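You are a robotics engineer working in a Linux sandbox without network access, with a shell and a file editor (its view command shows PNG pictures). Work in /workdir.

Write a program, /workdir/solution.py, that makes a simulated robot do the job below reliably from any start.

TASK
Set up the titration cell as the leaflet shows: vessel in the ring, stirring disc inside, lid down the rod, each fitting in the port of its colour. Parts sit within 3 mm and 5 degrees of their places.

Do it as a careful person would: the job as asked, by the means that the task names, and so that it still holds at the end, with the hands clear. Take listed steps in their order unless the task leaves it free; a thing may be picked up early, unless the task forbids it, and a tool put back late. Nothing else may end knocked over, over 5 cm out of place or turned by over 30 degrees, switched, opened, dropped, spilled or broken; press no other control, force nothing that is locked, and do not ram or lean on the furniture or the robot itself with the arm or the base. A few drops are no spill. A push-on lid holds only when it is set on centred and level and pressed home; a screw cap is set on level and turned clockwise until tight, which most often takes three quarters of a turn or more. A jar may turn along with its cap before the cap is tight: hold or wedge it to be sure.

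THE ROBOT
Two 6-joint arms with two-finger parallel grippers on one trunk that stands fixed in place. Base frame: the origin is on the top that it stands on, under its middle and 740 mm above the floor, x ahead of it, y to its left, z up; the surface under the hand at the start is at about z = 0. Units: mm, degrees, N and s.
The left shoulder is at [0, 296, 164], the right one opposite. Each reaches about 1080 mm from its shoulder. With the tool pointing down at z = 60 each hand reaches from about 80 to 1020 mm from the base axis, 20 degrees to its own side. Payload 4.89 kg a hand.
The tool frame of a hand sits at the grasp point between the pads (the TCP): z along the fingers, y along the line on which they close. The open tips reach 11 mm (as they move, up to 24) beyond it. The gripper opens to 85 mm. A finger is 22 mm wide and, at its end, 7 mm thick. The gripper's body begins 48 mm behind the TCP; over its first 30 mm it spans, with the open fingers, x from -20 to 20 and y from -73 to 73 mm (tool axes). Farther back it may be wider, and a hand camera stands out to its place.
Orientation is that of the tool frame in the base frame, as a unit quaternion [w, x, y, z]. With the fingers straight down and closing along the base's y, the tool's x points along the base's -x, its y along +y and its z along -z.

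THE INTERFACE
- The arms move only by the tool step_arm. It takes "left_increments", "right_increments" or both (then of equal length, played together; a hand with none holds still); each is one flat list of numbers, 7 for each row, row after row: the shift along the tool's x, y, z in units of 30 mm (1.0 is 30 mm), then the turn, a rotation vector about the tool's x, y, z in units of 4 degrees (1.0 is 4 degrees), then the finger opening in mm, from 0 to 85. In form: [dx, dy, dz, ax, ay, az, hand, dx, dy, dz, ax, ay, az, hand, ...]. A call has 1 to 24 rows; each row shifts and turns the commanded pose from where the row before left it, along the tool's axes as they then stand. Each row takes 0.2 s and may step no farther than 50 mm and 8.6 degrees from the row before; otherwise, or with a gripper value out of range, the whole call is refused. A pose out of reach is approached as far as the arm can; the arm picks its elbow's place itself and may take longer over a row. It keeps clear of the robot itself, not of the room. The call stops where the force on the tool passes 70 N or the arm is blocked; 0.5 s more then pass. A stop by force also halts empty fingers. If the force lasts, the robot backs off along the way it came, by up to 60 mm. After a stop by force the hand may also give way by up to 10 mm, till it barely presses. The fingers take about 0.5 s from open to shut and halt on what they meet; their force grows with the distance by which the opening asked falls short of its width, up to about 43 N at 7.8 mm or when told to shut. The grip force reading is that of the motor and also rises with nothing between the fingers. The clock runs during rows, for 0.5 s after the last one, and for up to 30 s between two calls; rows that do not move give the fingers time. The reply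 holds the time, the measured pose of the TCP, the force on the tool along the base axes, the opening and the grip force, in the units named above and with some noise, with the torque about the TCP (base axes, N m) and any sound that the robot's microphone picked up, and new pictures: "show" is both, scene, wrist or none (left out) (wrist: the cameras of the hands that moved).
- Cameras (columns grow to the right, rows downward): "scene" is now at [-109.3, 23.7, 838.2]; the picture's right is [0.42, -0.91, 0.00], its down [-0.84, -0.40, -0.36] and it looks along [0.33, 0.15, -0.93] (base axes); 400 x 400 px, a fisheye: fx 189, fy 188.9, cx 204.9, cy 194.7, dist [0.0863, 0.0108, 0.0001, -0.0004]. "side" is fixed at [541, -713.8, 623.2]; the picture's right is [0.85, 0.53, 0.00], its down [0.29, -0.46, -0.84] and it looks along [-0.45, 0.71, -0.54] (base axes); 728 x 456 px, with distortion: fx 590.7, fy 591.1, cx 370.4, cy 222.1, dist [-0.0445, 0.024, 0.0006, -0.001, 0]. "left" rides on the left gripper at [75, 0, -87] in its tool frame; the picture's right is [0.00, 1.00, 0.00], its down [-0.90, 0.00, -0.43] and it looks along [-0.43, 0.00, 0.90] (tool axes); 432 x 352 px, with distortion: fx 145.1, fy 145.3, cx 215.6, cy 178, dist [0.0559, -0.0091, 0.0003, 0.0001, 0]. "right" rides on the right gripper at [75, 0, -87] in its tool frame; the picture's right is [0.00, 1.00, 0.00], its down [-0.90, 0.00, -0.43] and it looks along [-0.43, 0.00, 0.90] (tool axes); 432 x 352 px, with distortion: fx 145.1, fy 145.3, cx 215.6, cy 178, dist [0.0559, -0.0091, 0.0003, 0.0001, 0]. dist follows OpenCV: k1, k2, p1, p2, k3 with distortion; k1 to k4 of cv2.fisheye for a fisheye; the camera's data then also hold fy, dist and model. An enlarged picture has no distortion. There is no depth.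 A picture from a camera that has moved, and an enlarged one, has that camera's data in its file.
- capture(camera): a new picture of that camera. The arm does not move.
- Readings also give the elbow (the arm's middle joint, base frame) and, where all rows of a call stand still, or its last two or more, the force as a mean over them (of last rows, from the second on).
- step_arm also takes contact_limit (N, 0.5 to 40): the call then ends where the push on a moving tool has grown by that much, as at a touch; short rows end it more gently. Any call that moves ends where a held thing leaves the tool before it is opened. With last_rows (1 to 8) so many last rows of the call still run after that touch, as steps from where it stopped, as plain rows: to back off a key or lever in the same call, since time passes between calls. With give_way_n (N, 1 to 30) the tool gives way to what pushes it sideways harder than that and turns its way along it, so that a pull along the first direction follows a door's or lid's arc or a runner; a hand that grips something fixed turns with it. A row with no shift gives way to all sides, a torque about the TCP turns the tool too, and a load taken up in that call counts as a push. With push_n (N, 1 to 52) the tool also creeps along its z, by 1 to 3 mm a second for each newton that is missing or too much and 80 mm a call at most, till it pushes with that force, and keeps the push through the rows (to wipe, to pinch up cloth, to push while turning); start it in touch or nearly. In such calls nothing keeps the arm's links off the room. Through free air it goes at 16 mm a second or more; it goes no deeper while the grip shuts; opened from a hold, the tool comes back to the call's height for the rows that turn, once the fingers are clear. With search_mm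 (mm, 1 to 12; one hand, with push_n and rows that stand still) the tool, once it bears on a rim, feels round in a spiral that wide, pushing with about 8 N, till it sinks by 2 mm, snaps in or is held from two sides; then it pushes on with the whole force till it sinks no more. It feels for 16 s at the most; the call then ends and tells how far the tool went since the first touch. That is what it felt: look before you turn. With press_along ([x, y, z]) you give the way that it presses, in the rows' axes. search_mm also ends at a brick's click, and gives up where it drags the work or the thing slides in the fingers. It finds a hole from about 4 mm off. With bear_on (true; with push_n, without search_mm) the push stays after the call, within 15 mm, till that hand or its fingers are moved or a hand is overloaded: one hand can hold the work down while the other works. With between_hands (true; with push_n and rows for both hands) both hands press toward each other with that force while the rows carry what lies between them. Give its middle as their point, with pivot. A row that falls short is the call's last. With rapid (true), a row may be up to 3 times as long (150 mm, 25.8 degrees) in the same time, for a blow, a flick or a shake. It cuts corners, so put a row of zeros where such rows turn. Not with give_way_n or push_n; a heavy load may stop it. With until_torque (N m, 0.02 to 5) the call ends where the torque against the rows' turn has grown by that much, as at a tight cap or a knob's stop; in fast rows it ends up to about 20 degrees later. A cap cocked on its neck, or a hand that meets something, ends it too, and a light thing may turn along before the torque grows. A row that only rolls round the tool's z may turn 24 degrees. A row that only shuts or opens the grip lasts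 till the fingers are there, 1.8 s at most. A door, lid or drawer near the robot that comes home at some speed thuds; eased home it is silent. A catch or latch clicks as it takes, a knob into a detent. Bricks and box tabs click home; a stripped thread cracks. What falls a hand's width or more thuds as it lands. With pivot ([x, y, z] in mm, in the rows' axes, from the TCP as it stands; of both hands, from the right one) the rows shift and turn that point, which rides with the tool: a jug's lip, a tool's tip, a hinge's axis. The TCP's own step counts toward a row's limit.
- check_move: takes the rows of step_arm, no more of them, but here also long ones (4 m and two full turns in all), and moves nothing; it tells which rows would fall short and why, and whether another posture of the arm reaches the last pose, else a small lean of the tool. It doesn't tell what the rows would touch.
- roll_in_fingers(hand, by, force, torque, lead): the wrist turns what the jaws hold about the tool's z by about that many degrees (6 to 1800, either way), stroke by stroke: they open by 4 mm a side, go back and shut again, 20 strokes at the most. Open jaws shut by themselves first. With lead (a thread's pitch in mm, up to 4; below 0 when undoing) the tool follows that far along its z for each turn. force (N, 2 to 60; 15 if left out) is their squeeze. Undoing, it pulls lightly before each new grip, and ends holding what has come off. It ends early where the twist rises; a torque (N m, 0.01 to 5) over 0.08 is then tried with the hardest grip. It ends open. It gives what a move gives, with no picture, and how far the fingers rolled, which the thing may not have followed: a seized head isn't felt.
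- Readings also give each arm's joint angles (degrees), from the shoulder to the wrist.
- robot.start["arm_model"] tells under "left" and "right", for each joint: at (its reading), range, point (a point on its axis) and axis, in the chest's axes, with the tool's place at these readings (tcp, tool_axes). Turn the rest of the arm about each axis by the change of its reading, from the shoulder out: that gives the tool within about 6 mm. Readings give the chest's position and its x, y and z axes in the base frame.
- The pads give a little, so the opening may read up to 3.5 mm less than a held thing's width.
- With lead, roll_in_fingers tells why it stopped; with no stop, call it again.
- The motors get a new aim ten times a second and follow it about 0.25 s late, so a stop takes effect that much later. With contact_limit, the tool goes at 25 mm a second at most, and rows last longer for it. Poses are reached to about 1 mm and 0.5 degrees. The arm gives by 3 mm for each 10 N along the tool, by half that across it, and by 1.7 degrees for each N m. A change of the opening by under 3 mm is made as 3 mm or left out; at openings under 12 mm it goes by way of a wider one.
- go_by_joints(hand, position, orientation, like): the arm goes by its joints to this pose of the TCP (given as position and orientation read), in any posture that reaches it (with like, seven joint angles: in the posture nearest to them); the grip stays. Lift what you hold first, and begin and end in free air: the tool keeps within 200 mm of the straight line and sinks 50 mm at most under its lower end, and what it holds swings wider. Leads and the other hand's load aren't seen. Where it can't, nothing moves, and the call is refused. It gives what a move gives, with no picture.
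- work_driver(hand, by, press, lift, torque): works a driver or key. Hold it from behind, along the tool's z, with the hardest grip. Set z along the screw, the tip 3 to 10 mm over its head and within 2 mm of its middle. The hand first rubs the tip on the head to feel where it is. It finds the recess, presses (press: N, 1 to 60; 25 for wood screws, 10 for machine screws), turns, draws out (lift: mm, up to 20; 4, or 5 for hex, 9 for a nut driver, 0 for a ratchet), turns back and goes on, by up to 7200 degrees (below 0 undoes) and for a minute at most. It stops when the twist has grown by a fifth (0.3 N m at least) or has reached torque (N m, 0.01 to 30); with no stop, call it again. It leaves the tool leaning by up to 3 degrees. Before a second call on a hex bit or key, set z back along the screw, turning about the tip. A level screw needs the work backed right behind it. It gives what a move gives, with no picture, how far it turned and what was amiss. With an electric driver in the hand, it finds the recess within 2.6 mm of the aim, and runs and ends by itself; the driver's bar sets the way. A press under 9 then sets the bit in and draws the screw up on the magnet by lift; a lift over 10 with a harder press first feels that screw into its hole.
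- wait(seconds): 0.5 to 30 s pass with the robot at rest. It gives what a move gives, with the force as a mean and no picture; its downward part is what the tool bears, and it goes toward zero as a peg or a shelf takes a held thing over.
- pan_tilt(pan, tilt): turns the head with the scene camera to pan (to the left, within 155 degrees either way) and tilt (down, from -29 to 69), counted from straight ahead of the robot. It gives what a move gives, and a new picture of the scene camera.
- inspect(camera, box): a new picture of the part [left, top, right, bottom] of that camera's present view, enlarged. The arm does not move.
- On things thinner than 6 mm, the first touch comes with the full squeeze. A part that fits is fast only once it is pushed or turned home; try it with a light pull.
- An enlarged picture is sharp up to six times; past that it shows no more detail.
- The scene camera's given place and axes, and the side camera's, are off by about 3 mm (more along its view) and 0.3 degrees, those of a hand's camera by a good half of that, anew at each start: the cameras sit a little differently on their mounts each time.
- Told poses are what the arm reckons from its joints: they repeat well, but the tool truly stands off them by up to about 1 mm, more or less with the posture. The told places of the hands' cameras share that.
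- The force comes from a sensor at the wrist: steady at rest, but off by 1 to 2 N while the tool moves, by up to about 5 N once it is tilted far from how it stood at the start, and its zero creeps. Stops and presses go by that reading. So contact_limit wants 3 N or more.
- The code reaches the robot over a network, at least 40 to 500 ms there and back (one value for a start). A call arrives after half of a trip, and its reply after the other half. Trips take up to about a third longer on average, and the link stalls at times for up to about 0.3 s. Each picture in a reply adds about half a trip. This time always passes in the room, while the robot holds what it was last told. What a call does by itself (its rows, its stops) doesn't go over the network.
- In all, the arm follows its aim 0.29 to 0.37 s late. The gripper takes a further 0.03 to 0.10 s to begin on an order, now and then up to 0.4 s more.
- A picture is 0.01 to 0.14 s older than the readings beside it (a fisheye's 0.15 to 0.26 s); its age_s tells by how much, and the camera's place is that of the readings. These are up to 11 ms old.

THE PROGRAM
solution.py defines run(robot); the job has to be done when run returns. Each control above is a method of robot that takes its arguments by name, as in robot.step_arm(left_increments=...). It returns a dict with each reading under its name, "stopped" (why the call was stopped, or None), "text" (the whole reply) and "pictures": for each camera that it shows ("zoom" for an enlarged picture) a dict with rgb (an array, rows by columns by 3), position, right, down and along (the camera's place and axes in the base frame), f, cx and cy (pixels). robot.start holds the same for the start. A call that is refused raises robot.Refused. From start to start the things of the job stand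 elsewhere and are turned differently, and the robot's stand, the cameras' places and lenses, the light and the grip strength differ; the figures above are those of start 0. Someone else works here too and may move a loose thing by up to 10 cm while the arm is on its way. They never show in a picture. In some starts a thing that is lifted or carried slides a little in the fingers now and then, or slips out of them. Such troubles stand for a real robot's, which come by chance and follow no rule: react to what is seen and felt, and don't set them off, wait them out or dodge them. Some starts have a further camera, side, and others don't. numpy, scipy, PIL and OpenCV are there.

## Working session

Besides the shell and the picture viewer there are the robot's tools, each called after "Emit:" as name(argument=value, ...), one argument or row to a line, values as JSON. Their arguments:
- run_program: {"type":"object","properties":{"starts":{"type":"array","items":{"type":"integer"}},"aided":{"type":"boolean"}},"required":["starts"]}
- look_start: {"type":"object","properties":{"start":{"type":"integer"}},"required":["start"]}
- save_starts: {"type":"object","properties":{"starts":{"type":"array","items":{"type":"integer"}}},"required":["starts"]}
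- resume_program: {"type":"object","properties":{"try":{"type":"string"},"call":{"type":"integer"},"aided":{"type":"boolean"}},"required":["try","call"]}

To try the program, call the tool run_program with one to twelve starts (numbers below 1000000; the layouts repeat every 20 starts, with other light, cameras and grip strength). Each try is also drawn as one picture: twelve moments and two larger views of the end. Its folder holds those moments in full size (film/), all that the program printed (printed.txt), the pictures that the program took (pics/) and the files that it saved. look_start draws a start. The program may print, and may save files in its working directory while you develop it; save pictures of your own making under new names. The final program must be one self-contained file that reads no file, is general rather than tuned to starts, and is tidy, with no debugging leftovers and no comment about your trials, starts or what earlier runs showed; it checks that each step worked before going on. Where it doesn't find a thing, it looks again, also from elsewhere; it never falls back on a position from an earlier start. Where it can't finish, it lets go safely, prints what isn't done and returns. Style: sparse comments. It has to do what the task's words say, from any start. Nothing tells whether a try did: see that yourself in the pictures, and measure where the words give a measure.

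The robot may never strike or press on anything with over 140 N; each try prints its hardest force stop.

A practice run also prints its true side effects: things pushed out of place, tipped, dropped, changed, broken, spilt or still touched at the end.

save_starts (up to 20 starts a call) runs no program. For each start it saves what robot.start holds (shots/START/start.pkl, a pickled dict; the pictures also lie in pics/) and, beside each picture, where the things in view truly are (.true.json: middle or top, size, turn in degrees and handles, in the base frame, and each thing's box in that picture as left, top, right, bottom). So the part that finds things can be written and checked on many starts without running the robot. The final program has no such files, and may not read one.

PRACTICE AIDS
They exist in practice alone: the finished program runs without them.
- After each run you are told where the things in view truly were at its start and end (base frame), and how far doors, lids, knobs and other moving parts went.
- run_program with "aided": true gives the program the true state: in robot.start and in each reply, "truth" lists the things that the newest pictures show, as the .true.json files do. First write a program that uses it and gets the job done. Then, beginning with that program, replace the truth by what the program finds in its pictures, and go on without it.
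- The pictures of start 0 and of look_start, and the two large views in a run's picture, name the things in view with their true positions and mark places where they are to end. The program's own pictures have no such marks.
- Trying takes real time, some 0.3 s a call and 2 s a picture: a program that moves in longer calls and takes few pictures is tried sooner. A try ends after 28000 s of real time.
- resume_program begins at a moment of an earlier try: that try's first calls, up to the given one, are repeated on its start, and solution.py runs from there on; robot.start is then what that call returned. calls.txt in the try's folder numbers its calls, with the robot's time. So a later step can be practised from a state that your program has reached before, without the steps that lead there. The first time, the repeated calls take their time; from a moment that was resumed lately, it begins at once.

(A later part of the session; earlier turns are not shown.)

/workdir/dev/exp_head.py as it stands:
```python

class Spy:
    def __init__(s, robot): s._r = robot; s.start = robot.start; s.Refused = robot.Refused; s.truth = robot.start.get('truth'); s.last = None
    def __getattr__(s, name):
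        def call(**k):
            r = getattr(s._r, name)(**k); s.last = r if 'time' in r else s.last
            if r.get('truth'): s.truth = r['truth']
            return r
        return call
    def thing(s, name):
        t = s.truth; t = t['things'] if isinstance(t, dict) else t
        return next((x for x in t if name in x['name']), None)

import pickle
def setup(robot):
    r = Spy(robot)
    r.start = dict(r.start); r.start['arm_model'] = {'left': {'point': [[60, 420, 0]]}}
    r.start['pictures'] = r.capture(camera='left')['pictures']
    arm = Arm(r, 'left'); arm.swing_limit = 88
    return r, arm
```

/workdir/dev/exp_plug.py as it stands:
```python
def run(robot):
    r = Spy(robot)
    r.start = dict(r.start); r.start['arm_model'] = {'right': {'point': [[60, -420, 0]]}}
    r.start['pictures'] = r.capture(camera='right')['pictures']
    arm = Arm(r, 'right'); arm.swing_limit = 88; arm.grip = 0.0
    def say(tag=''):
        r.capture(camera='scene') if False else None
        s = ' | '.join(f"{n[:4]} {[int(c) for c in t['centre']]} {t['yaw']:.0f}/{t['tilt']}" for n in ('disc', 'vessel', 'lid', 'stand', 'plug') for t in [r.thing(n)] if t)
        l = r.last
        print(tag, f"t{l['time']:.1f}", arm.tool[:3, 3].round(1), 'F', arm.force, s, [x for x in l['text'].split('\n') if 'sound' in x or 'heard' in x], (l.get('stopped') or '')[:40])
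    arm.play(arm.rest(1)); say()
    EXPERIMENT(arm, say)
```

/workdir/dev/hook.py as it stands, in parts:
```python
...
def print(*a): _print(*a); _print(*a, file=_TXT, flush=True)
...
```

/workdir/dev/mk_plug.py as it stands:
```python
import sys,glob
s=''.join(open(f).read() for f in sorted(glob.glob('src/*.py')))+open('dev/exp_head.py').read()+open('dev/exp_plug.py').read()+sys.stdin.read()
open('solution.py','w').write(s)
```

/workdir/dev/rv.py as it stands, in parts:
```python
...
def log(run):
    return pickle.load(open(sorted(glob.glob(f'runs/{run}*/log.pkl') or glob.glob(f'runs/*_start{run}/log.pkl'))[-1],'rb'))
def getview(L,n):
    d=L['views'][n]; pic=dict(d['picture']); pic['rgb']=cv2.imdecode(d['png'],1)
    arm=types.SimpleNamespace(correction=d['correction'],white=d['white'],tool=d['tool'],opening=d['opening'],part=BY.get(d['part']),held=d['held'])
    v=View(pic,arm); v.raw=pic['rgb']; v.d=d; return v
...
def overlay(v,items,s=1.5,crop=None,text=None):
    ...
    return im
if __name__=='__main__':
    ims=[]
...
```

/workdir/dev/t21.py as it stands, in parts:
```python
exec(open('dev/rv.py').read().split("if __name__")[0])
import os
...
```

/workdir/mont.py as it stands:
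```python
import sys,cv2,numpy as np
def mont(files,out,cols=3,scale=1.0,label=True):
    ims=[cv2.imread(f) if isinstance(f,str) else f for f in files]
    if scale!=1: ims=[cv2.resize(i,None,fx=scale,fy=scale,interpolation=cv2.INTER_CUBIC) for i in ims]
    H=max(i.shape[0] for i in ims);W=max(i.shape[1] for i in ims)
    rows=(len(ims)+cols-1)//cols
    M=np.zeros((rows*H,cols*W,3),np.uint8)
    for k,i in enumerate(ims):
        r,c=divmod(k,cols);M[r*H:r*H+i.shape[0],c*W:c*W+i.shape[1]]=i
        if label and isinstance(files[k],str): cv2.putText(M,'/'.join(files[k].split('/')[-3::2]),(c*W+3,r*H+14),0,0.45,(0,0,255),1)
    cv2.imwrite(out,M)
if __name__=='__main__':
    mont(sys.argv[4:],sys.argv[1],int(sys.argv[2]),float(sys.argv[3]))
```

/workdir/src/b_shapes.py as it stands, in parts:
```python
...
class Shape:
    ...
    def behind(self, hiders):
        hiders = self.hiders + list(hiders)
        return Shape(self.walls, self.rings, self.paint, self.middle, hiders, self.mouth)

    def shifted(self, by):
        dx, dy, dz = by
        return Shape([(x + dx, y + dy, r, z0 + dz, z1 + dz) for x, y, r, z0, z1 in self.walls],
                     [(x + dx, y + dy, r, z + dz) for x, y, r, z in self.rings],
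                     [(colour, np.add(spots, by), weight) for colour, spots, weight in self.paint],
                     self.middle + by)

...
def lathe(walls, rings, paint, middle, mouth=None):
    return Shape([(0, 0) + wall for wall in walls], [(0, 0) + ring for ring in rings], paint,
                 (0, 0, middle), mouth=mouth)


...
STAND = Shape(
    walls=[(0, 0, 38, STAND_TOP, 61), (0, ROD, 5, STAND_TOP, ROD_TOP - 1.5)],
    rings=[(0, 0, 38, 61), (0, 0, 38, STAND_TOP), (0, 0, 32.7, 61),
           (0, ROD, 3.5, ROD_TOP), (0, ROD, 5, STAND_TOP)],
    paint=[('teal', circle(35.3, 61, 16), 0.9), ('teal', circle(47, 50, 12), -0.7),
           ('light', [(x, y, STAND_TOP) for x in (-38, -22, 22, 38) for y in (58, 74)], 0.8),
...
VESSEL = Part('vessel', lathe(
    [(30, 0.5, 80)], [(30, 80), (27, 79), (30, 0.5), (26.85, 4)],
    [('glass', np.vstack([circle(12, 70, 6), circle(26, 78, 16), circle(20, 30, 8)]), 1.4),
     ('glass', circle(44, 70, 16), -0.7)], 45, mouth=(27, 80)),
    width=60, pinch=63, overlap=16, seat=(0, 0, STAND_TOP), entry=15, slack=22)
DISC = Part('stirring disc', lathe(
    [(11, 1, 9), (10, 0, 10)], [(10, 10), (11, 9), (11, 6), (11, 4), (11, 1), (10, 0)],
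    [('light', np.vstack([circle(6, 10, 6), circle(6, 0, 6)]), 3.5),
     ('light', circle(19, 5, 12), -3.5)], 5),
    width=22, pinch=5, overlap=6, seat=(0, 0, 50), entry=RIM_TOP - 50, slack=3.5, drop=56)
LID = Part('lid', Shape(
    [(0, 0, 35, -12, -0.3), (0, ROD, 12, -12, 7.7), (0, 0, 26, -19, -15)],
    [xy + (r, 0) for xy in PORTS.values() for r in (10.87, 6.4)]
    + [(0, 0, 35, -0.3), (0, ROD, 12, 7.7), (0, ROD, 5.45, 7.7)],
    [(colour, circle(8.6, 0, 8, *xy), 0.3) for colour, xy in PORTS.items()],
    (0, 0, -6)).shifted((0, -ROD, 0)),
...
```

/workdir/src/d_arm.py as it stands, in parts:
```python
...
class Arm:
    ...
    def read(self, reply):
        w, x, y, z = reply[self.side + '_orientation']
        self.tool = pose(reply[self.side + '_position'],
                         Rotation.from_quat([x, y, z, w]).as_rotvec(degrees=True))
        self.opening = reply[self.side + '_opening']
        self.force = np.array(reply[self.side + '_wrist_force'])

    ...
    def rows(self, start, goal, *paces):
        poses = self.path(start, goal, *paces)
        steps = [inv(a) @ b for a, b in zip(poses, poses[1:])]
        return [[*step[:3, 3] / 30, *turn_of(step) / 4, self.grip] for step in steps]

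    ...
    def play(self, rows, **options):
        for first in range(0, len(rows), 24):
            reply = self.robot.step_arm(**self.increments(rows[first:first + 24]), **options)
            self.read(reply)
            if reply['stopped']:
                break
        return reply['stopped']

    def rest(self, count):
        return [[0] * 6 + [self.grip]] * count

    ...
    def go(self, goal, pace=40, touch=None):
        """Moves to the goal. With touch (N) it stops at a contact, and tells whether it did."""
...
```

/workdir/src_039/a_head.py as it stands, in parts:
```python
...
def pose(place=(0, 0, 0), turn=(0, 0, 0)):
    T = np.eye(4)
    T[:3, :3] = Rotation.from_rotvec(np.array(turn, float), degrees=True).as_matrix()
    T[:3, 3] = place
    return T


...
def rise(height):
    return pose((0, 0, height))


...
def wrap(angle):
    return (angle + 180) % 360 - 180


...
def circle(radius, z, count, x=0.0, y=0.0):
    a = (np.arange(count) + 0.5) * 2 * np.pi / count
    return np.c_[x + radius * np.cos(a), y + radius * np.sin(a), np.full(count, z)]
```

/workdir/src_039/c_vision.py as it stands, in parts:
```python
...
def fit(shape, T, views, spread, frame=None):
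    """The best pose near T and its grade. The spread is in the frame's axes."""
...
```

View /workdir/v/a.png

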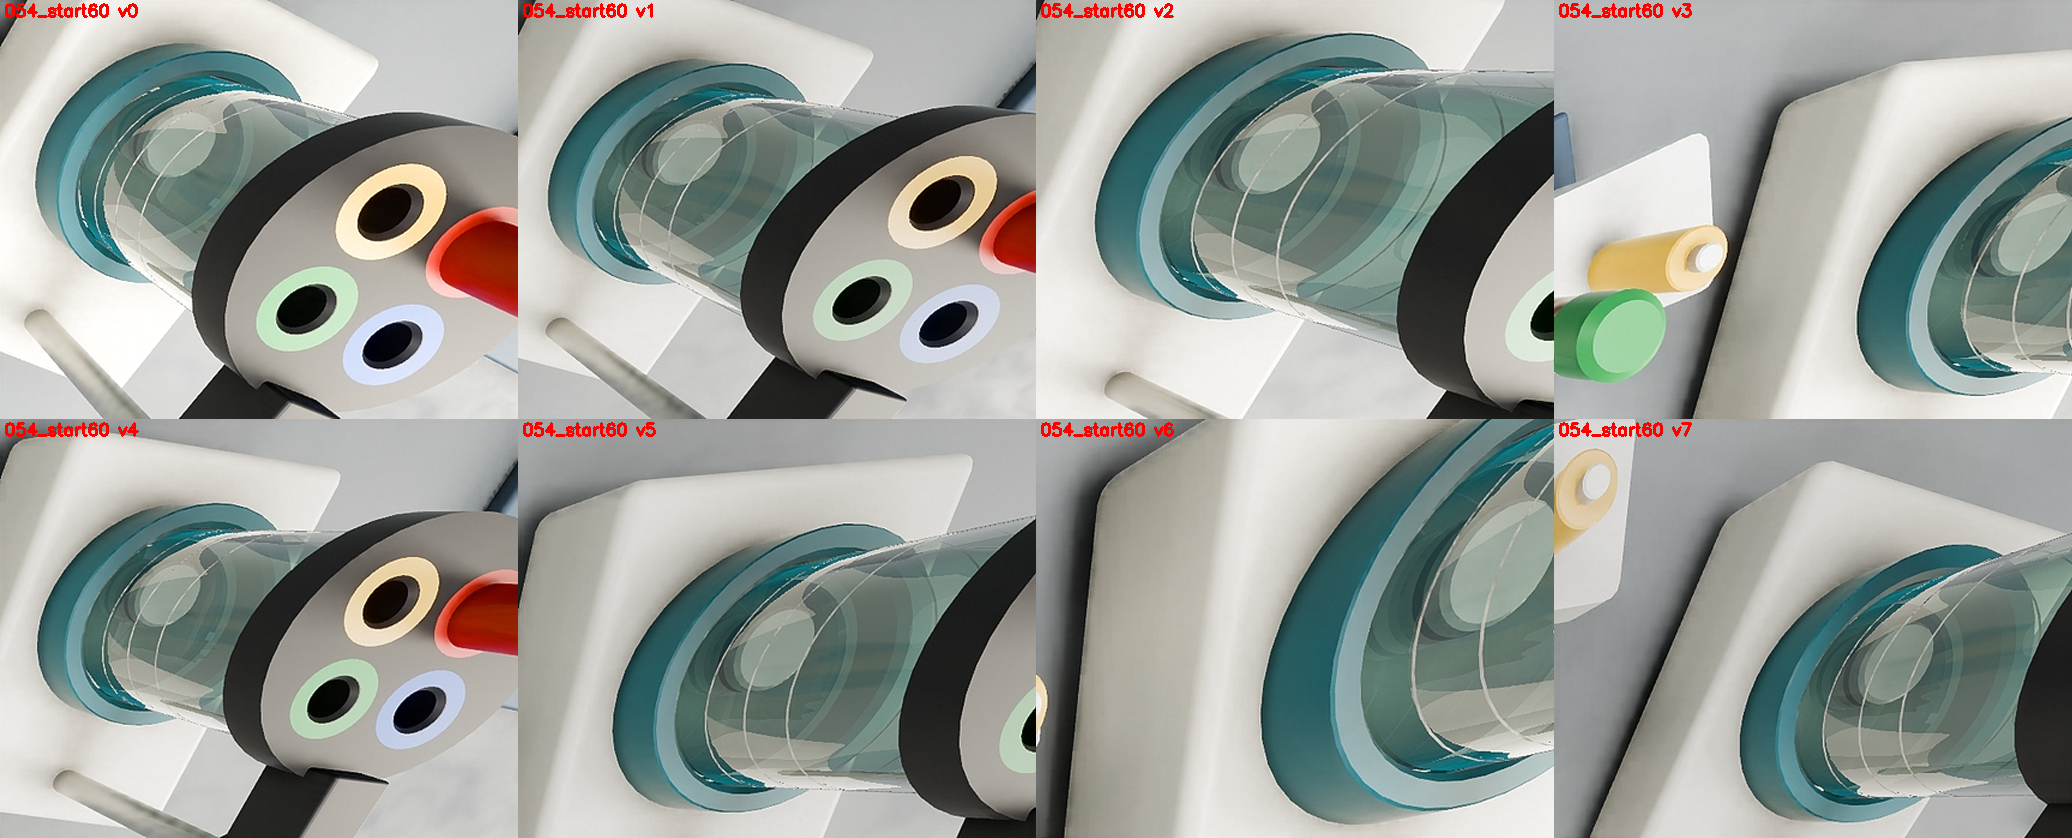

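```bash
cd /workdir && cat > dev/t22.py <<'EOF'
exec(open('dev/rv.py').read().split("if __name__")[0])
ims=[]
for run in sys.argv[1:]:
    L=log(run); cell=L['cell']
    print(run,'truth rel vessel',np.subtract(L['disc']['centre'],L['vessel']['centre'])[:2],'rel cell',L['disc']['centre'][:2]-cell[:2,3])
    for n in range(len(L['views'])):
        v=getview(L,n)
        st=STAND.behind(VESSEL.shape.shifted((0,0,46)).walls+LID.shape.shifted(LID.seat[:3,3]).walls); st.paint=[]
        c,gc=fit(st,cell,[v],(1.5,1.5,0,0,0,0))
        floor=c@DISC.seat@rise(-1.6)
        out=[]
        for shape in (DISC.shaded,lathe([(10,9,10)],[(10,10)],[],5)):
            fits=[fit(shape,T,[v],(4,4,0,0,0,0)) for T in [floor]+[floor@pose(p) for p in circle(11,0,6)]]
            fits.sort(key=lambda f:-f[1]); T,g=fits[0]
            second=max([f[1] for f in fits if norm(f[0][:3,3]-T[:3,3])>2.5],default=0)
            out.append(f"{(T-floor)[:2,3]} g{g:.2f}/{second:.2f}")
            if shape is DISC.shaded: ims.append(overlay(v,[(shape,T)],1.5,300,text=f'{run[:3]} {n} {g:.2f}'))
        e=v.camera[:3,3]-floor[:3,3]
        print(n,f'elev {np.degrees(np.arctan2(e[2],norm(e[:2]))):.0f} cell {(c-cell)[:2,3]} {gc:.2f}',*out,sep=' | ')
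mont(ims,'v/a.png',8 if len(ims)>8 else 4)
EOF
python dev/t22.py 054
```

```text
054 truth rel vessel [-9. -4.] rel cell [-8.93 -4.01]
0 | elev 54 cell [-0.97  1.12] 0.74 | [-8.49 -3.07] g0.56/0.35 | [-8.51 -2.87] g0.76/0.50
1 | elev 49 cell [-0.92  1.17] 0.70 | [-8.5  -2.99] g0.60/0.23 | [-8.56 -2.77] g0.88/0.39
2 | elev 45 cell [-0.65  2.64] 0.59 | [-8.53 -3.96] g0.59/0.24 | [-8.64 -3.86] g0.83/0.34
3 | elev 41 cell [-0.75  3.16] 0.49 | [-8.62 -3.92] g0.63/0.19 | [-8.6  -3.77] g0.78/0.46
4 | elev 51 cell [-1.04  1.33] 0.70 | [-8.46 -3.01] g0.59/0.24 | [-8.49 -2.82] g0.85/0.40
5 | elev 47 cell [-1.    3.15] 0.55 | [-8.57 -4.08] g0.59/0.21 | [-8.63 -3.93] g0.78/0.29
6 | elev 43 cell [-0.83  3.48] 0.43 | [-8.63 -4.02] g0.59/0.16 | [-8.65 -3.92] g0.68/0.26
7 | elev 47 cell [-1.2   1.77] 0.54 | [-8.87 -2.93] g0.57/0.26 | [-9.05 -2.86] g0.72/0.34
```

View /workdir/v/a.png

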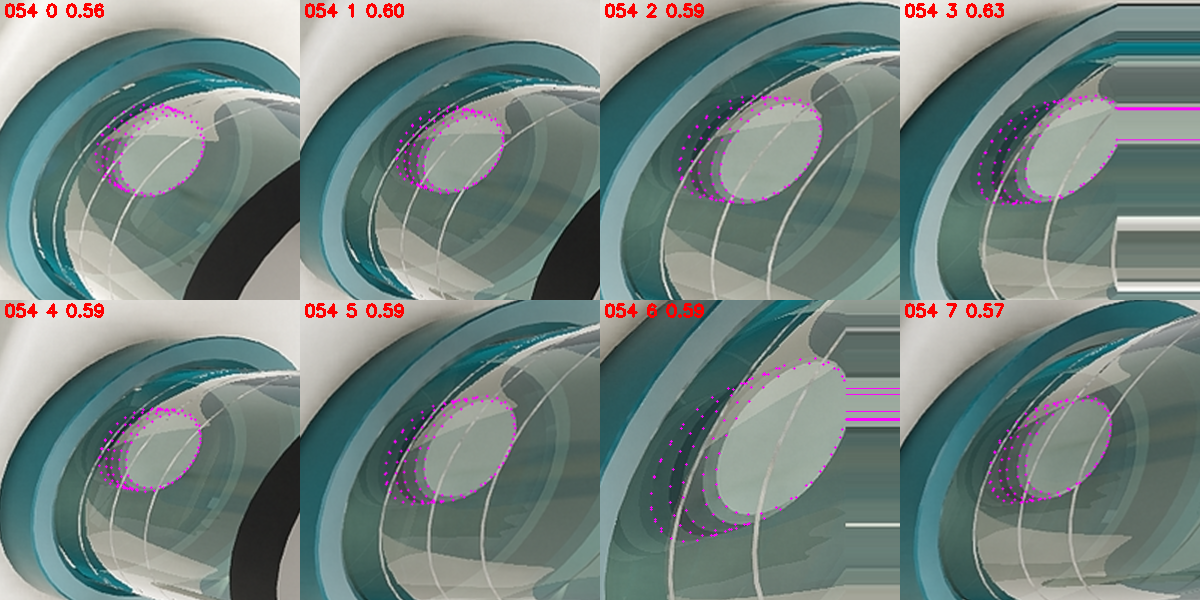

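```bash
cd /workdir && python dev/mk_plug.py <<'EOF'
def EXPERIMENT(arm, say):
    base = arm.aim @ rise(4.5); r = arm.robot
    rng = np.random.default_rng(3); out = open('kick.txt', 'w')
    def state(): return np.r_[r.thing('disc')['centre'][:2], r.thing('disc')['yaw'], r.thing('vessel')['yaw'], r.thing('lid')['yaw']]
    kicks = 0
    for n in range(60):
        d = rng.normal(0, 0.35, 2) if n else np.array([0.1, -0.1])
        T = pose((*d, 0)) @ base
        arm.go(T, 2); a = state()
        arm.play(arm.rows(arm.aim, T @ rise(5), 2) + arm.rest(2)); b = state(); z, F = arm.tool[:3, 3].round(1), arm.force
        arm.aim = T @ rise(5)
        arm.go(T @ rise(-2), 2)
        big = np.abs(b - a)[:2].max() > 1.5 or np.abs(wrap(b - a))[2:].max() > 2.5
        kicks += big
        print(n, d.round(2), z, F, b - a, state() - b, 'KICK' if big else '', file=out, flush=True)
    print('kicks', kicks); say()
EOF
```

```text
(no output)
```

Emit:
resume_program(
  try="044_start60",
  call=209,
  aided=true,
)

```text
start 60: the program ran to its end; ended at 714 s after 182 calls; force stops 0; side effects: tc plug is still touched; picture: runs/055_start60/film.png
truly, at the start (base frame, mm): titration stand middle [287.0, -49.0, 80.0], turned -96.0 degrees; titration vessel middle [302.0, 262.0, 48.0], turned -74.0 degrees; stirring disc middle [234.0, 328.0, 11.0], turned 167.0 degrees; cell lid middle [272.0, 139.0, 22.0], turned 152.0 degrees; septum plug middle [275.0, -266.0, 76.0], turned -76.0 degrees; dosing tip middle [254.0, -185.0, 61.0], turned -76.0 degrees; platinum electrode middle [285.0, -307.0, 69.0], turned -76.0 degrees; drying tube middle [264.0, -226.0, 102.0], turned -76.0 degrees; titration cell leaflet middle [546.0, 41.0, 133.0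], turned -89.0 degrees; lens wipe box middle [590.0, -510.0, 35.0], turned -97.0 degrees; fitting holder middle [265.0, -247.0, 37.0], turned -76.0 degrees; cell parts holder middle [246.0, 212.0, 4.0], turned -98.0 degrees
truly, at the end (base frame, mm): titration stand middle [287.0, -49.0, 80.0], turned -96.0 degrees; titration vessel middle [272.0, -48.0, 86.0], turned -131.0 degrees; stirring disc middle [261.0, -49.0, 55.0], turned 72.0 degrees; cell lid middle [293.0, -50.0, 133.0], turned -95.0 degrees; septum plug middle [261.0, -33.0, 158.0], turned 8.0 degrees; dosing tip middle [254.0, -185.0, 61.0], turned -76.0 degrees; platinum electrode middle [285.0, -307.0, 69.0], turned -76.0 degrees; drying tube middle [264.0, -226.0, 102.0], turned -76.0 degrees; fitting holder middle [265.0, -247.0, 37.0], turned -76.0 degrees; titration cell leaflet middle [546.0, 41.0, 133.0], turned -89.0 degrees; cell parts holder middle [246.0, 212.0, 4.0], turned -98.0 degrees
 t383.9 [261.4 -33.2 185.9] F [-0.5  0.3  1.3] disc [274, -48, 55] 66/180 | vess [273, -47, 86] -125/0 | lid [295, -50, 133] -96/0 | stan [287, -49, 80] -96/0 | plug [262, -33, 160] 8/0 [] 
kicks 1
 t713.7 [260.5 -33.  184.4] F [-0.8  0.7  0.9] disc [261, -49, 55] 72/180 | vess [272, -48, 86] -131/0 | lid [293, -50, 133] -95/0 | stan [287, -49, 80] -96/0 | plug [261, -33, 158] 8/2 []
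```

```bash
cd /workdir && cat runs/$(ls runs | tail -1)/kick.txt | tr -s ' ' | cut -c1-120
```

```text
0 [ 0.1 -0.1] [261.4 -33.4 177.2] [-1.4 0.1 3.3] [-13. -3. 12. 0. -1.] [ 0. 1. 0. -1. 0.] KICK
1 [ 0.71 -0.89] [262.2 -33.7 177.5] [-1.7 0.5 2.8] [0. 0. 0. 0. 0.] [0. 1. 0. 0. 0.] 
2 [ 0.15 -0.2 ] [261.9 -33.7 177.5] [-0.8 0.2 3.1] [0. 0. 0. 0. 0.] [ 0. 0. 0. 0. -1.] 
3 [-0.16 -0.08] [261.6 -33.3 177.9] [-1.2 0.1 3. ] [ 0. 0. 0. 0. -1.] [0. 0. 0. 0. 0.] 
4 [-0.71 -0.08] [260.6 -33.3 177.9] [-1.5 -1.1 3.4] [ 0. 0. -1. 0. 0.] [0. 0. 1. 0. 0.] 
5 [-0.3 1.16] [260.8 -32. 178. ] [-0.2 -1.1 3.1] [ 0. 0. -1. 0. 0.] [0. 0. 1. 0. 0.] 
6 [ 0.08 -0.12] [261.3 -33.1 177.8] [-0.8 -0.1 4.3] [0. 0. 0. 0. 0.] [ 0. 0. -1. 0. 0.] 
7 [-0.1 -0.23] [260.9 -33.4 177.9] [-0.9 1.1 2.7] [0. 0. 0. 0. 0.] [0. 0. 1. 0. 0.] 
8 [-0.37 -0.14] [260.5 -33.5 178.1] [-1. 0.3 2.8] [0. 0. 0. 0. 0.] [0. 0. 0. 0. 1.] 
9 [ 0.17 -0.08] [261.9 -32.8 179.2] [-1.8 -0.7 8.1] [ 0. 0. -1. 0. 0.] [0. 0. 0. 0. 0.] 
10 [ 0.34 -0.07] [261.7 -33.7 178.4] [-1.8 -0.1 6.1] [0. 0. 0. 0. 0.] [0. 0. 0. 0. 0.] 
11 [0.01 0.54] [261.4 -32.6 178.5] [-2.2 -0.8 6.8] [ 0. 0. 0. -1. -1.] [0. 0. 0. 0. 0.] 
12 [ 0.19 -0.18] [261.7 -33.5 178.2] [-1. 0. 7.] [0. 0. 0. 0. 0.] [0. 0. 0. 0. 0.] 
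13 [-0.06 0.19] [261.1 -33. 178.6] [-0.3 -1.1 5.3] [0. 0. 0. 0. 0.] [0. 0. 0. 0. 0.] 
14 [ 0.68 -0.09] [261.6 -33.3 178.2] [-1.3 0.1 4.8] [0. 0. 0. 0. 0.] [0. 0. 0. 0. 0.] 
15 [-0.09 0.35] [260.8 -32.7 178.7] [-1.1 0.1 4.5] [ 0. 0. -1. 0. 0.] [0. 0. 0. 0. 0.] 
16 [-0.31 -0.1 ] [261.3 -33.7 178.4] [-1.6 0.3 6.2] [0. 0. 0. 0. 0.] [ 0. 0. 0. -1. 1.] 
17 [0.31 0.2 ] [261.2 -32.8 178.7] [-2.6 0.6 6.4] [0. 0. 0. 0. 0.] [0. 0. 0. 0. 0.] 
18 [0.03 0.23] [261.5 -32.8 178.4] [-1.7 0.1 6.5] [0. 0. 0. 0. 0.] [ 0. 0. 0. 0. -1.] 
19 [-0.99 0.36] [260.4 -32.8 178.1] [-0.7 1. 6. ] [0. 0. 0. 0. 0.] [0. 0. 0. 0. 0.] 
20 [-0.34 -0.58] [260.6 -33.9 178.3] [-1.9 0.5 6.6] [0. 0. 0. 0. 0.] [ 0. 0. 0. 0. -1.] 
21 [0.1 0.25] [261.6 -32.7 178.3] [-2. -0.1 6.6] [0. 0. 0. 0. 0.] [0. 0. 0. 0. 0.] 
22 [-0.16 -0.38] [261. -33.7 178.4] [-1.2 -0.5 5.5] [0. 0. 0. 0. 0.] [0. 0. 0. 0. 0.] 
23 [ 0.01 -0.02] [261. -33.1 178.2] [-0.9 -0.1 5.4] [0. 0. 0. 0. 0.] [ 0. 0. 0. 0. -1.] 
24 [0.49 0.26] [261.8 -33.2 178.4] [-2.4 1. 5.8] [0. 0. 0. 0. 0.] [0. 0. 0. 0. 1.] 
25 [0.07 0.39] [261.4 -32.3 179.2] [-2.2 -0.6 6.5] [0. 0. 0. 0. 0.] [0. 0. 0. 0. 0.] 
26 [-0.07 -0.32] [261.5 -33.5 178.4] [-1.1 0. 6.7] [0. 0. 0. 0. 0.] [ 0. 0. 0. 0. -1.] 
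27 [0.2 0.2] [261.2 -32.9 178.4] [-0.8 -0.6 4.9] [0. 0. 0. 0. 0.] [ 0. 0. -1. 0. 0.] 
28 [-0.08 -0.27] [261.5 -32.9 178.5] [-1.1 0. 4.7] [0. 0. 0. 0. 0.] [0. 0. 0. 0. 0.] 
29 [ 0.08 -0.87] [261.6 -33.9 178.4] [-1.4 0.2 6.2] [0. 0. 0. 0. 0.] [ 0. 0. 0. -1. 0.] 
30 [0.24 0.17] [261.9 -33.4 178.5] [-0.4 -0.3 5.9] [0. 0. 0. 0. 0.] [0. 0. 0. 0. 0.] 
31 [-0.57 0.02] [260.7 -33.3 178.4] [ 0.1 -0.7 5.7] [0. 0. 0. 0. 0.] [ 0. 0. 0. 0. -1.] 
32 [-0.34 0.27] [260.9 -33.4 178.4] [-0.9 -0.5 4.8] [0. 0. 0. 0. 0.] [0. 0. 0. 0. 0.] 
33 [-0.71 -0.32] [260.4 -33.2 178.3] [-0.8 0.4 4.2] [0. 0. 0. 0. 0.] [0. 0. 0. 0. 0.] 
34 [0.25 0.4 ] [261.3 -32.4 178.9] [-1.2 -0.3 5.1] [0. 0. 0. 0. 0.] [ 0. 0. 0. -1. 0.] 
35 [-0.76 -0.17] [260.6 -33.1 178.2] [-1. -0.4 4.4] [0. 0. 0. 0. 0.] [ 0. 0. 0. 0. -1.] 
36 [ 0.11 -0.21] [261.5 -33.3 178.5] [-1.8 -0.3 5.5] [0. 0. 0. 0. 0.] [0. 0. 0. 0. 0.] 
37 [ 0.56 -0.42] [261.4 -33.2 178.3] [-1.7 -0.1 7. ] [0. 0. 0. 0. 0.] [0. 0. 0. 0. 1.] 
38 [ 0.12 -0.37] [261.5 -33.2 178.6] [-1.5 -0.2 5.4] [0. 0. 0. 0. 0.] [0. 0. 0. 0. 0.] 
39 [ 0.49 -0.01] [262.2 -33.6 178.4] [-1.4 -0.9 5.7] [ 0. 0. 0. 0. -1.] [0. 0. 0. 0. 0.] 
40 [-0.13 -0.6 ] [261.6 -33.6 178.5] [-1.4 -0.3 4.1] [0. 0. 0. 0. 0.] [0. 0. 0. 0. 0.] 
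41 [0.59 0.26] [261.6 -32.8 178.8] [-1.8 -0.4 6.6] [0. 0. 0. 0. 0.] [0. 0. 0. 0. 0.] 
42 [0.26 0.4 ] [261.4 -32.9 178.5] [-0.6 -0.1 6.2] [0. 0. 0. 0. 0.] [ 0. 0. 0. 0. -1.] 
43 [ 0.12 -0.22] [261.4 -32.9 178.4] [-1.8 0.1 5.9] [0. 0. 0. 0. 0.] [0. 0. 0. 0. 0.] 
44 [-0.28 -0.28] [261.2 -33.4 178.1] [ 0.8 -0.3 6. ] [0. 0. 0. 0. 0.] [ 0. 0. -1. -1. 0.] 
45 [ 0.48 -0.51] [262.2 -33.7 178.8] [-1.6 1. 5.5] [0. 0. 0. 0. 0.] [0. 0. 0. 0. 0.] 
46 [-0.21 -0.11] [261.1 -33.7 178.2] [-0.7 0.2 6.4] [0. 0. 0. 0. 0.] [0. 0. 0. 0. 0.] 
47 [0.08 0.2 ] [261.3 -33.2 178.2] [-1.5 0.8 6. ] [0. 0. 0. 0. 0.] [0. 0. 0. 0. 0.] 
48 [-0.44 -0.61] [260.6 -34.1 178.4] [-1.4 0.5 6. ] [0. 0. 0. 0. 0.] [0. 0. 0. 0. 0.] 
49 [-0. 0.42] [261.1 -33. 178.3] [-1.4 -0.5 6.3] [0. 0. 0. 0. 0.] [0. 0. 0. 0. 0.] 
50 [0.26 0.08] [261.1 -33.2 178.6] [-1.2 -0.1 5.6] [0. 0. 0. 0. 0.] [0. 0. 0. 0. 0.] 
51 [-0.11 0.1 ] [261. -33.2 178.4] [-2. 0.4 6. ] [0. 0. 0. 0. 0.] [ 0. 0. 0. 0. -1.] 
52 [-0.09 0.29] [261.1 -33. 178.4] [-1.3 1. 5. ] [0. 0. 0. 0. 0.] [ 0. 0. -1. 0. 0.] 
53 [-0.28 0.05] [261.3 -33.1 178.3] [-1.2 0.6 5.6] [0. 0. 0. 0. 0.] [0. 0. 0. 0. 0.] 
54 [-0.04 0.19] [261.5 -33.1 178.2] [-1. 0.3 5.2] [ 0. 0. 0. -1. 0.] [0. 0. 0. 0. 0.] 
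55 [0.08 0.89] [261.1 -32.2 178.5] [-1.3 -0.5 6. ] [0. 0. 0. 0. 0.] [0. 0. 0. 0. 0.] 
56 [0.52 0.52] [261.6 -32.4 178.5] [-2. -0.1 6.1] [0. 0. 0. 0. 0.] [0. 1. 0. 0. 0.] 
57 [-0.71 -0.12] [260.8 -33. 178.2] [-1.2 0.7 5.9] [0. 0. 0. 0. 0.] [0. 0. 0. 0. 0.] 
58 [-0.21 0.19] [261.2 -33.4 178.2] [-0.7 0.5 3.4] [ 0. 1. -1. 0. 0.] [0. 0. 0. 0. 1.] 
59 [-0.8 0.41] [260.7 -32.7 178.4] [-1.3 -0.5 5.6] [0. 0. 0. 0. 0.] [0. 0. 0. 0. 0.] 
```

```bash
cd /workdir && cat build.sh && ./build.sh dev && wc -l solution.py src/* && cat src/a_head.py src/b_shapes.py
```

```text
#!/bin/bash
cd /workdir
cat src/*.py > solution.py
if [ "$1" = dev ]; then cat dev/hook.py >> solution.py; fi
python -m py_compile solution.py && wc -l solution.py
1509 solution.py
  1509 solution.py
    78 src/a_head.py
   176 src/b_shapes.py
   286 src/c_vision.py
   221 src/d_arm.py
   653 src/e_job.py
  2923 total
"""Sets up the titration cell: vessel, stirring disc, lid and the four fittings.

Things are found by matching outlines and colours of simple models in the hand
cameras' pictures. Poses are 4 x 4 matrices in the base frame; mm and degrees.
"""
import itertools

import cv2
import numpy as np
from numpy.linalg import inv, norm
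from scipy.spatial.transform import Rotation

UP = np.array([0.0, 0.0, 1.0])


class Trouble(Exception):
    """A step did not go as planned; it may be tried again."""


# ---------------------------------------------------------------- geometry

def pose(place=(0, 0, 0), turn=(0, 0, 0)):
    T = np.eye(4)
    T[:3, :3] = Rotation.from_rotvec(np.array(turn, float), degrees=True).as_matrix()
    T[:3, 3] = place
    return T


def turn_of(T):
    return Rotation.from_matrix(T[:3, :3]).as_rotvec(degrees=True)


def spin(angle):
    return pose(turn=(0, 0, angle))


def pitch(angle):
    return pose(turn=(0, angle, 0))


def rise(height):
    return pose((0, 0, height))


def apply(T, points):
    return np.asarray(points, float) @ T[:3, :3].T + T[:3, 3]


def unit(v):
    return v / np.maximum(norm(v, axis=-1, keepdims=True), 1e-9)


def angle_between(a, b):
    return np.degrees(np.arctan2(norm(np.cross(a, b)), np.dot(a, b)))


def tilt_of(T):
    return angle_between(T[:3, 2], UP)


def heading_of(T):
    return np.degrees(np.arctan2(T[1, 0] - T[0, 1], T[0, 0] + T[1, 1]))


def wrap(angle):
    return (angle + 180) % 360 - 180


def grid(xs, ys, z):
    x, y = np.meshgrid(xs, ys)
    return np.dstack([x, y, np.full(x.shape, z)])


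def circle(radius, z, count, x=0.0, y=0.0):
    a = (np.arange(count) + 0.5) * 2 * np.pi / count
    return np.c_[x + radius * np.cos(a), y + radius * np.sin(a), np.full(count, z)]


# ------------------------------------------------------------------ models

class Shape:
    """A thing made of upright cylinders (x, y, radius, bottom, top), in its own frame.

    rings are the circles (x, y, radius, z) that show as edges, paint lists
    (colour, points, weight), and hiders are other things' cylinders that stand in the way.
    A hollow thing has a mouth (radius, z) through which its inside shows.
    """

    def __init__(self, walls, rings, paint, middle, hiders=(), mouth=None):
        self.walls, self.rings, self.paint = list(walls), list(rings), list(paint)
        self.middle, self.hiders, self.mouth = np.array(middle, float), list(hiders), mouth
        loops = [circle(r, z, int(12 + 1.5 * r), x, y) for x, y, r, z in self.rings]
        self.edges = np.vstack(loops)
        self.tangents = np.vstack([unit(np.cross(UP, loop - loop.mean(0))) for loop in loops])
        self.skin = np.vstack([circle(r, z, int(8 + r), x, y) for x, y, r, z0, z1 in self.walls
                               for z in np.linspace(z0, z1, 2 + int((z1 - z0) / 6))])

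    def behind(self, hiders):
        hiders = self.hiders + list(hiders)
        return Shape(self.walls, self.rings, self.paint, self.middle, hiders, self.mouth)

    def shifted(self, by):
        dx, dy, dz = by
        return Shape([(x + dx, y + dy, r, z0 + dz, z1 + dz) for x, y, r, z0, z1 in self.walls],
                     [(x + dx, y + dy, r, z + dz) for x, y, r, z in self.rings],
                     [(colour, np.add(spots, by), weight) for colour, spots, weight in self.paint],
                     self.middle + by)

    def outline(self, eye):
        """Points and tangents of the edges that can be seen from the eye."""
        points, tangents = [self.edges], [self.tangents]
        for x, y, r, z0, z1 in self.walls:
            away = np.hypot(eye[0] - x, eye[1] - y)
            if away > 1.2 * r and z1 - z0 > 5:
                z = np.linspace(z0 + 1.5, z1 - 1.5, 2 + int((z1 - z0) / 4))
                for side in (-1, 1):
                    a = np.arctan2(eye[1] - y, eye[0] - x) + side * np.arccos(r / away)
                    points.append(np.outer(z, UP) + (x + r * np.cos(a), y + r * np.sin(a), 0))
                    tangents.append(np.tile(UP, (len(z), 1)))
        points, tangents = np.vstack(points), np.vstack(tangents)
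        keep = ~self.hides(points, eye)
        return points[keep], tangents[keep]

    def hides(self, points, eye):
        hidden = np.zeros(len(points), bool)
        way = eye - points
        flat = (way[:, :2] ** 2).sum(1) + 1e-9
        for x, y, r, z0, z1 in self.walls + self.hiders:
            a, b = ((z - points[:, 2]) / (way[:, 2] + 1e-9) for z in (z0 + 0.2, z1 - 0.2))
            first, last = np.maximum(np.minimum(a, b), 0), np.minimum(np.maximum(a, b), 1)
            start = points[:, :2] - (x, y)
            t = np.clip(-(start * way[:, :2]).sum(1) / flat, first, last)
            hidden |= (first < last) & (norm(start + t[:, None] * way[:, :2], axis=1) < r - 0.2)
        if self.mouth and eye[2] > self.mouth[1]:
            r, z = self.mouth
            outlets = points + way * (z - points[:, 2:]) / way[:, 2:]
            hidden &= norm([points[:, :2], outlets[:, :2]], axis=2).max(0) > r + 0.2
        return hidden


def lathe(walls, rings, paint, middle, mouth=None):
    return Shape([(0, 0) + wall for wall in walls], [(0, 0) + ring for ring in rings], paint,
                 (0, 0, middle), mouth=mouth)


def fitting(colour, walls, rings, painted):
    radius = walls[0][0]
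    inner = np.vstack([circle(0.7 * radius, z, 6) for z in painted])
    outer = circle(2.2 * radius, painted[0], 12)
    return lathe(walls, rings, [(colour, inner, 1.4), (colour, outer, -1)], walls[0][2] / 2)


def finger_reach(opening):
    """How far the finger tips reach beyond the TCP."""
    return 24 - 57 * (1 - np.sqrt(1 - (opening / 114 - 0.1) ** 2))


def hand_boxes(opening):
    """Boxes (low corner, high corner) around the hand in its tool frame; the camera's last."""
    h, tip = opening / 2, finger_reach(opening)
    finger = [((-11, h, tip - 38), (11, h + 8, tip)),
              ((-13.5, h + 5, tip - 42), (13.5, h + 14, tip - 18)),
              ((-14, h, tip - 56), (14, min(h + 32, 73), tip - 42)),
              ((-20, min(h, 12), -48), (20, min(h + 45, 73), tip - 56))]
    both = [box for a, b in finger for box in ((a, b), ((a[0], -b[1], a[2]), (b[0], -a[1], b[2])))]
    body = [((-20, -73, -78), (20, 73, -48)), ((-42, -62, -280), (42, 62, -78))]
    return np.array(both + body + [((38, -25, -112), (98, 25, -68))], float)


class Part:
    """A part with the way to hold it and its seat in the stand's frame.

    It is pinched across its width at a height on its axis, with the tips overlap beyond
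    that point, and let go by opening slack wider. It travels entry from the mouth of
    its seat to the seat, the last drop of that on its own.
    """

    def __init__(self, name, shape, width, pinch, overlap, seat, entry, slack=8, drop=0):
        self.name, self.shape, self.seat = name, shape, pose(seat)
        self.width, self.pinch, self.overlap = width, pinch, overlap
        self.entry, self.slack, self.drop = entry, slack, drop
        self.gape = min(85, width + 14 + width // 5)
        self.bottom, self.top = shape.skin[:, 2].min(), shape.edges[:, 2].max()
        self.socketed = shape.behind([(0, 0, 40, -70, 0)])
        self.shaded = Shape(shape.walls, shape.rings, [], shape.middle, mouth=shape.mouth)
        ends = [wall[3:] for wall in shape.walls if abs(2 * wall[2] - width) < 2.5]
        self.waist = np.outer(np.arange(np.min(ends), np.max(ends), 0.5), UP)

    def hold(self, turn, lean):
        """The tool's pose in the part's frame."""
        return (rise(self.pinch) @ spin(turn) @ pitch(180 + lean)
                @ rise(self.overlap - finger_reach(self.width)))

    def bite(self, held):
        """The length along which the pads bear on it."""
        x, _, z = apply(held, self.waist).T
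        return 0.5 * np.sum((np.abs(x) < 10.5) & (np.abs(z - finger_reach(self.width) + 19) < 17.5))


# The stand's frame lies on the table under the ring's middle, with y towards the rod.
ROD, ROD_TOP, STAND_TOP, RIM_TOP, LID_TOP = 66.0, 160.0, 46.0, 126.0, 138.0
RACK_TOP, TRAY_TOP = 74.0, 8.0
PORTS = {'red': (-12.5, -12.5), 'yellow': (12.5, -12.5),
         'blue': (-12.5, 12.5), 'green': (12.5, 12.5)}

STAND = Shape(
    walls=[(0, 0, 38, STAND_TOP, 61), (0, ROD, 5, STAND_TOP, ROD_TOP - 1.5)],
    rings=[(0, 0, 38, 61), (0, 0, 38, STAND_TOP), (0, 0, 32.7, 61),
           (0, ROD, 3.5, ROD_TOP), (0, ROD, 5, STAND_TOP)],
    paint=[('teal', circle(35.3, 61, 16), 0.9), ('teal', circle(47, 50, 12), -0.7),
           ('light', [(x, y, STAND_TOP) for x in (-38, -22, 22, 38) for y in (58, 74)], 0.8),
           ('light', [(x, y, STAND_TOP) for x in (-38, -22, 22, 38) for y in (-68, -80)], -0.8)],
    middle=(0, 0, 61))
STAND_BASE = np.array([(x, y, z) for x in range(-50, 51, 10) for y in range(-56, 85, 10)
                       for z in (10, 22, 34, STAND_TOP) if z == STAND_TOP or abs(x) == 50
                       or y in (-56, 84)])

VESSEL = Part('vessel', lathe(
    [(30, 0.5, 80)], [(30, 80), (27, 79), (30, 0.5), (26.85, 4)],
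    [('glass', np.vstack([circle(12, 70, 6), circle(26, 78, 16), circle(20, 30, 8)]), 1.4),
     ('glass', circle(44, 70, 16), -0.7)], 45, mouth=(27, 80)),
    width=60, pinch=63, overlap=16, seat=(0, 0, STAND_TOP), entry=15, slack=22)
DISC = Part('stirring disc', lathe(
    [(11, 1, 9), (10, 0, 10)], [(10, 10), (11, 9), (11, 6), (11, 4), (11, 1), (10, 0)],
    [('light', np.vstack([circle(6, 10, 6), circle(6, 0, 6)]), 3.5),
     ('light', circle(19, 5, 12), -3.5)], 5),
    width=22, pinch=5, overlap=6, seat=(0, 0, 50), entry=RIM_TOP - 50, slack=3.5, drop=56)
LID = Part('lid', Shape(
    [(0, 0, 35, -12, -0.3), (0, ROD, 12, -12, 7.7), (0, 0, 26, -19, -15)],
    [xy + (r, 0) for xy in PORTS.values() for r in (10.87, 6.4)]
    + [(0, 0, 35, -0.3), (0, ROD, 12, 7.7), (0, ROD, 5.45, 7.7)],
    [(colour, circle(8.6, 0, 8, *xy), 0.3) for colour, xy in PORTS.items()],
    (0, 0, -6)).shifted((0, -ROD, 0)),
    width=24, pinch=-2, overlap=9, seat=(0, ROD, LID_TOP), entry=34)
PLUG = Part('septum plug', fitting(
    'red', [(7.8, 0, 17.8), (5, -13, 0)],
    [(7.8, 0), (7.5, 17.8), (4.1, 18.1), (5, -13)], (16, 11, 6)),
    width=16, pinch=11, overlap=8, seat=PORTS['red'] + (LID_TOP,), entry=14)
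TIP = Part('dosing tip', fitting(
    'yellow', [(6.9, 0, 31.5), (2.9, 31.5, 35.4), (5, -16, 0), (1.9, -56.5, -17)],
    [(6.9, 0.7), (6.9, 31.5), (2.9, 35.4), (5, -16), (1.9, -56.5)], (28, 19, 10)),
    width=14, pinch=21, overlap=9, seat=PORTS['yellow'] + (LID_TOP,), entry=58)
ELECTRODE = Part('platinum electrode', fitting(
    'blue', [(7.5, 0, 44), (4, 44, 50), (4.7, -57, 0)],
    [(7.5, 0), (7.5, 44), (3.7, 49.6), (4.7, -57)], (40, 24, 8)),
    width=15, pinch=34, overlap=10, seat=PORTS['blue'] + (LID_TOP,), entry=61)
TUBE = Part('drying tube', fitting(
    'green', [(8.3, 58, 69.5), (8, 0, 58), (5, -14.5, 0)],
    [(8, 0), (8, 11.3), (8.3, 58), (8.3, 69.5), (6.5, 71.6), (5, -14.5)], (70, 63, 5)),
    width=17, pinch=58, overlap=12, seat=PORTS['green'] + (LID_TOP,), entry=16)
FITTINGS = [PLUG, TIP, ELECTRODE, TUBE]
PARTS = [VESSEL, DISC, LID] + FITTINGS
```

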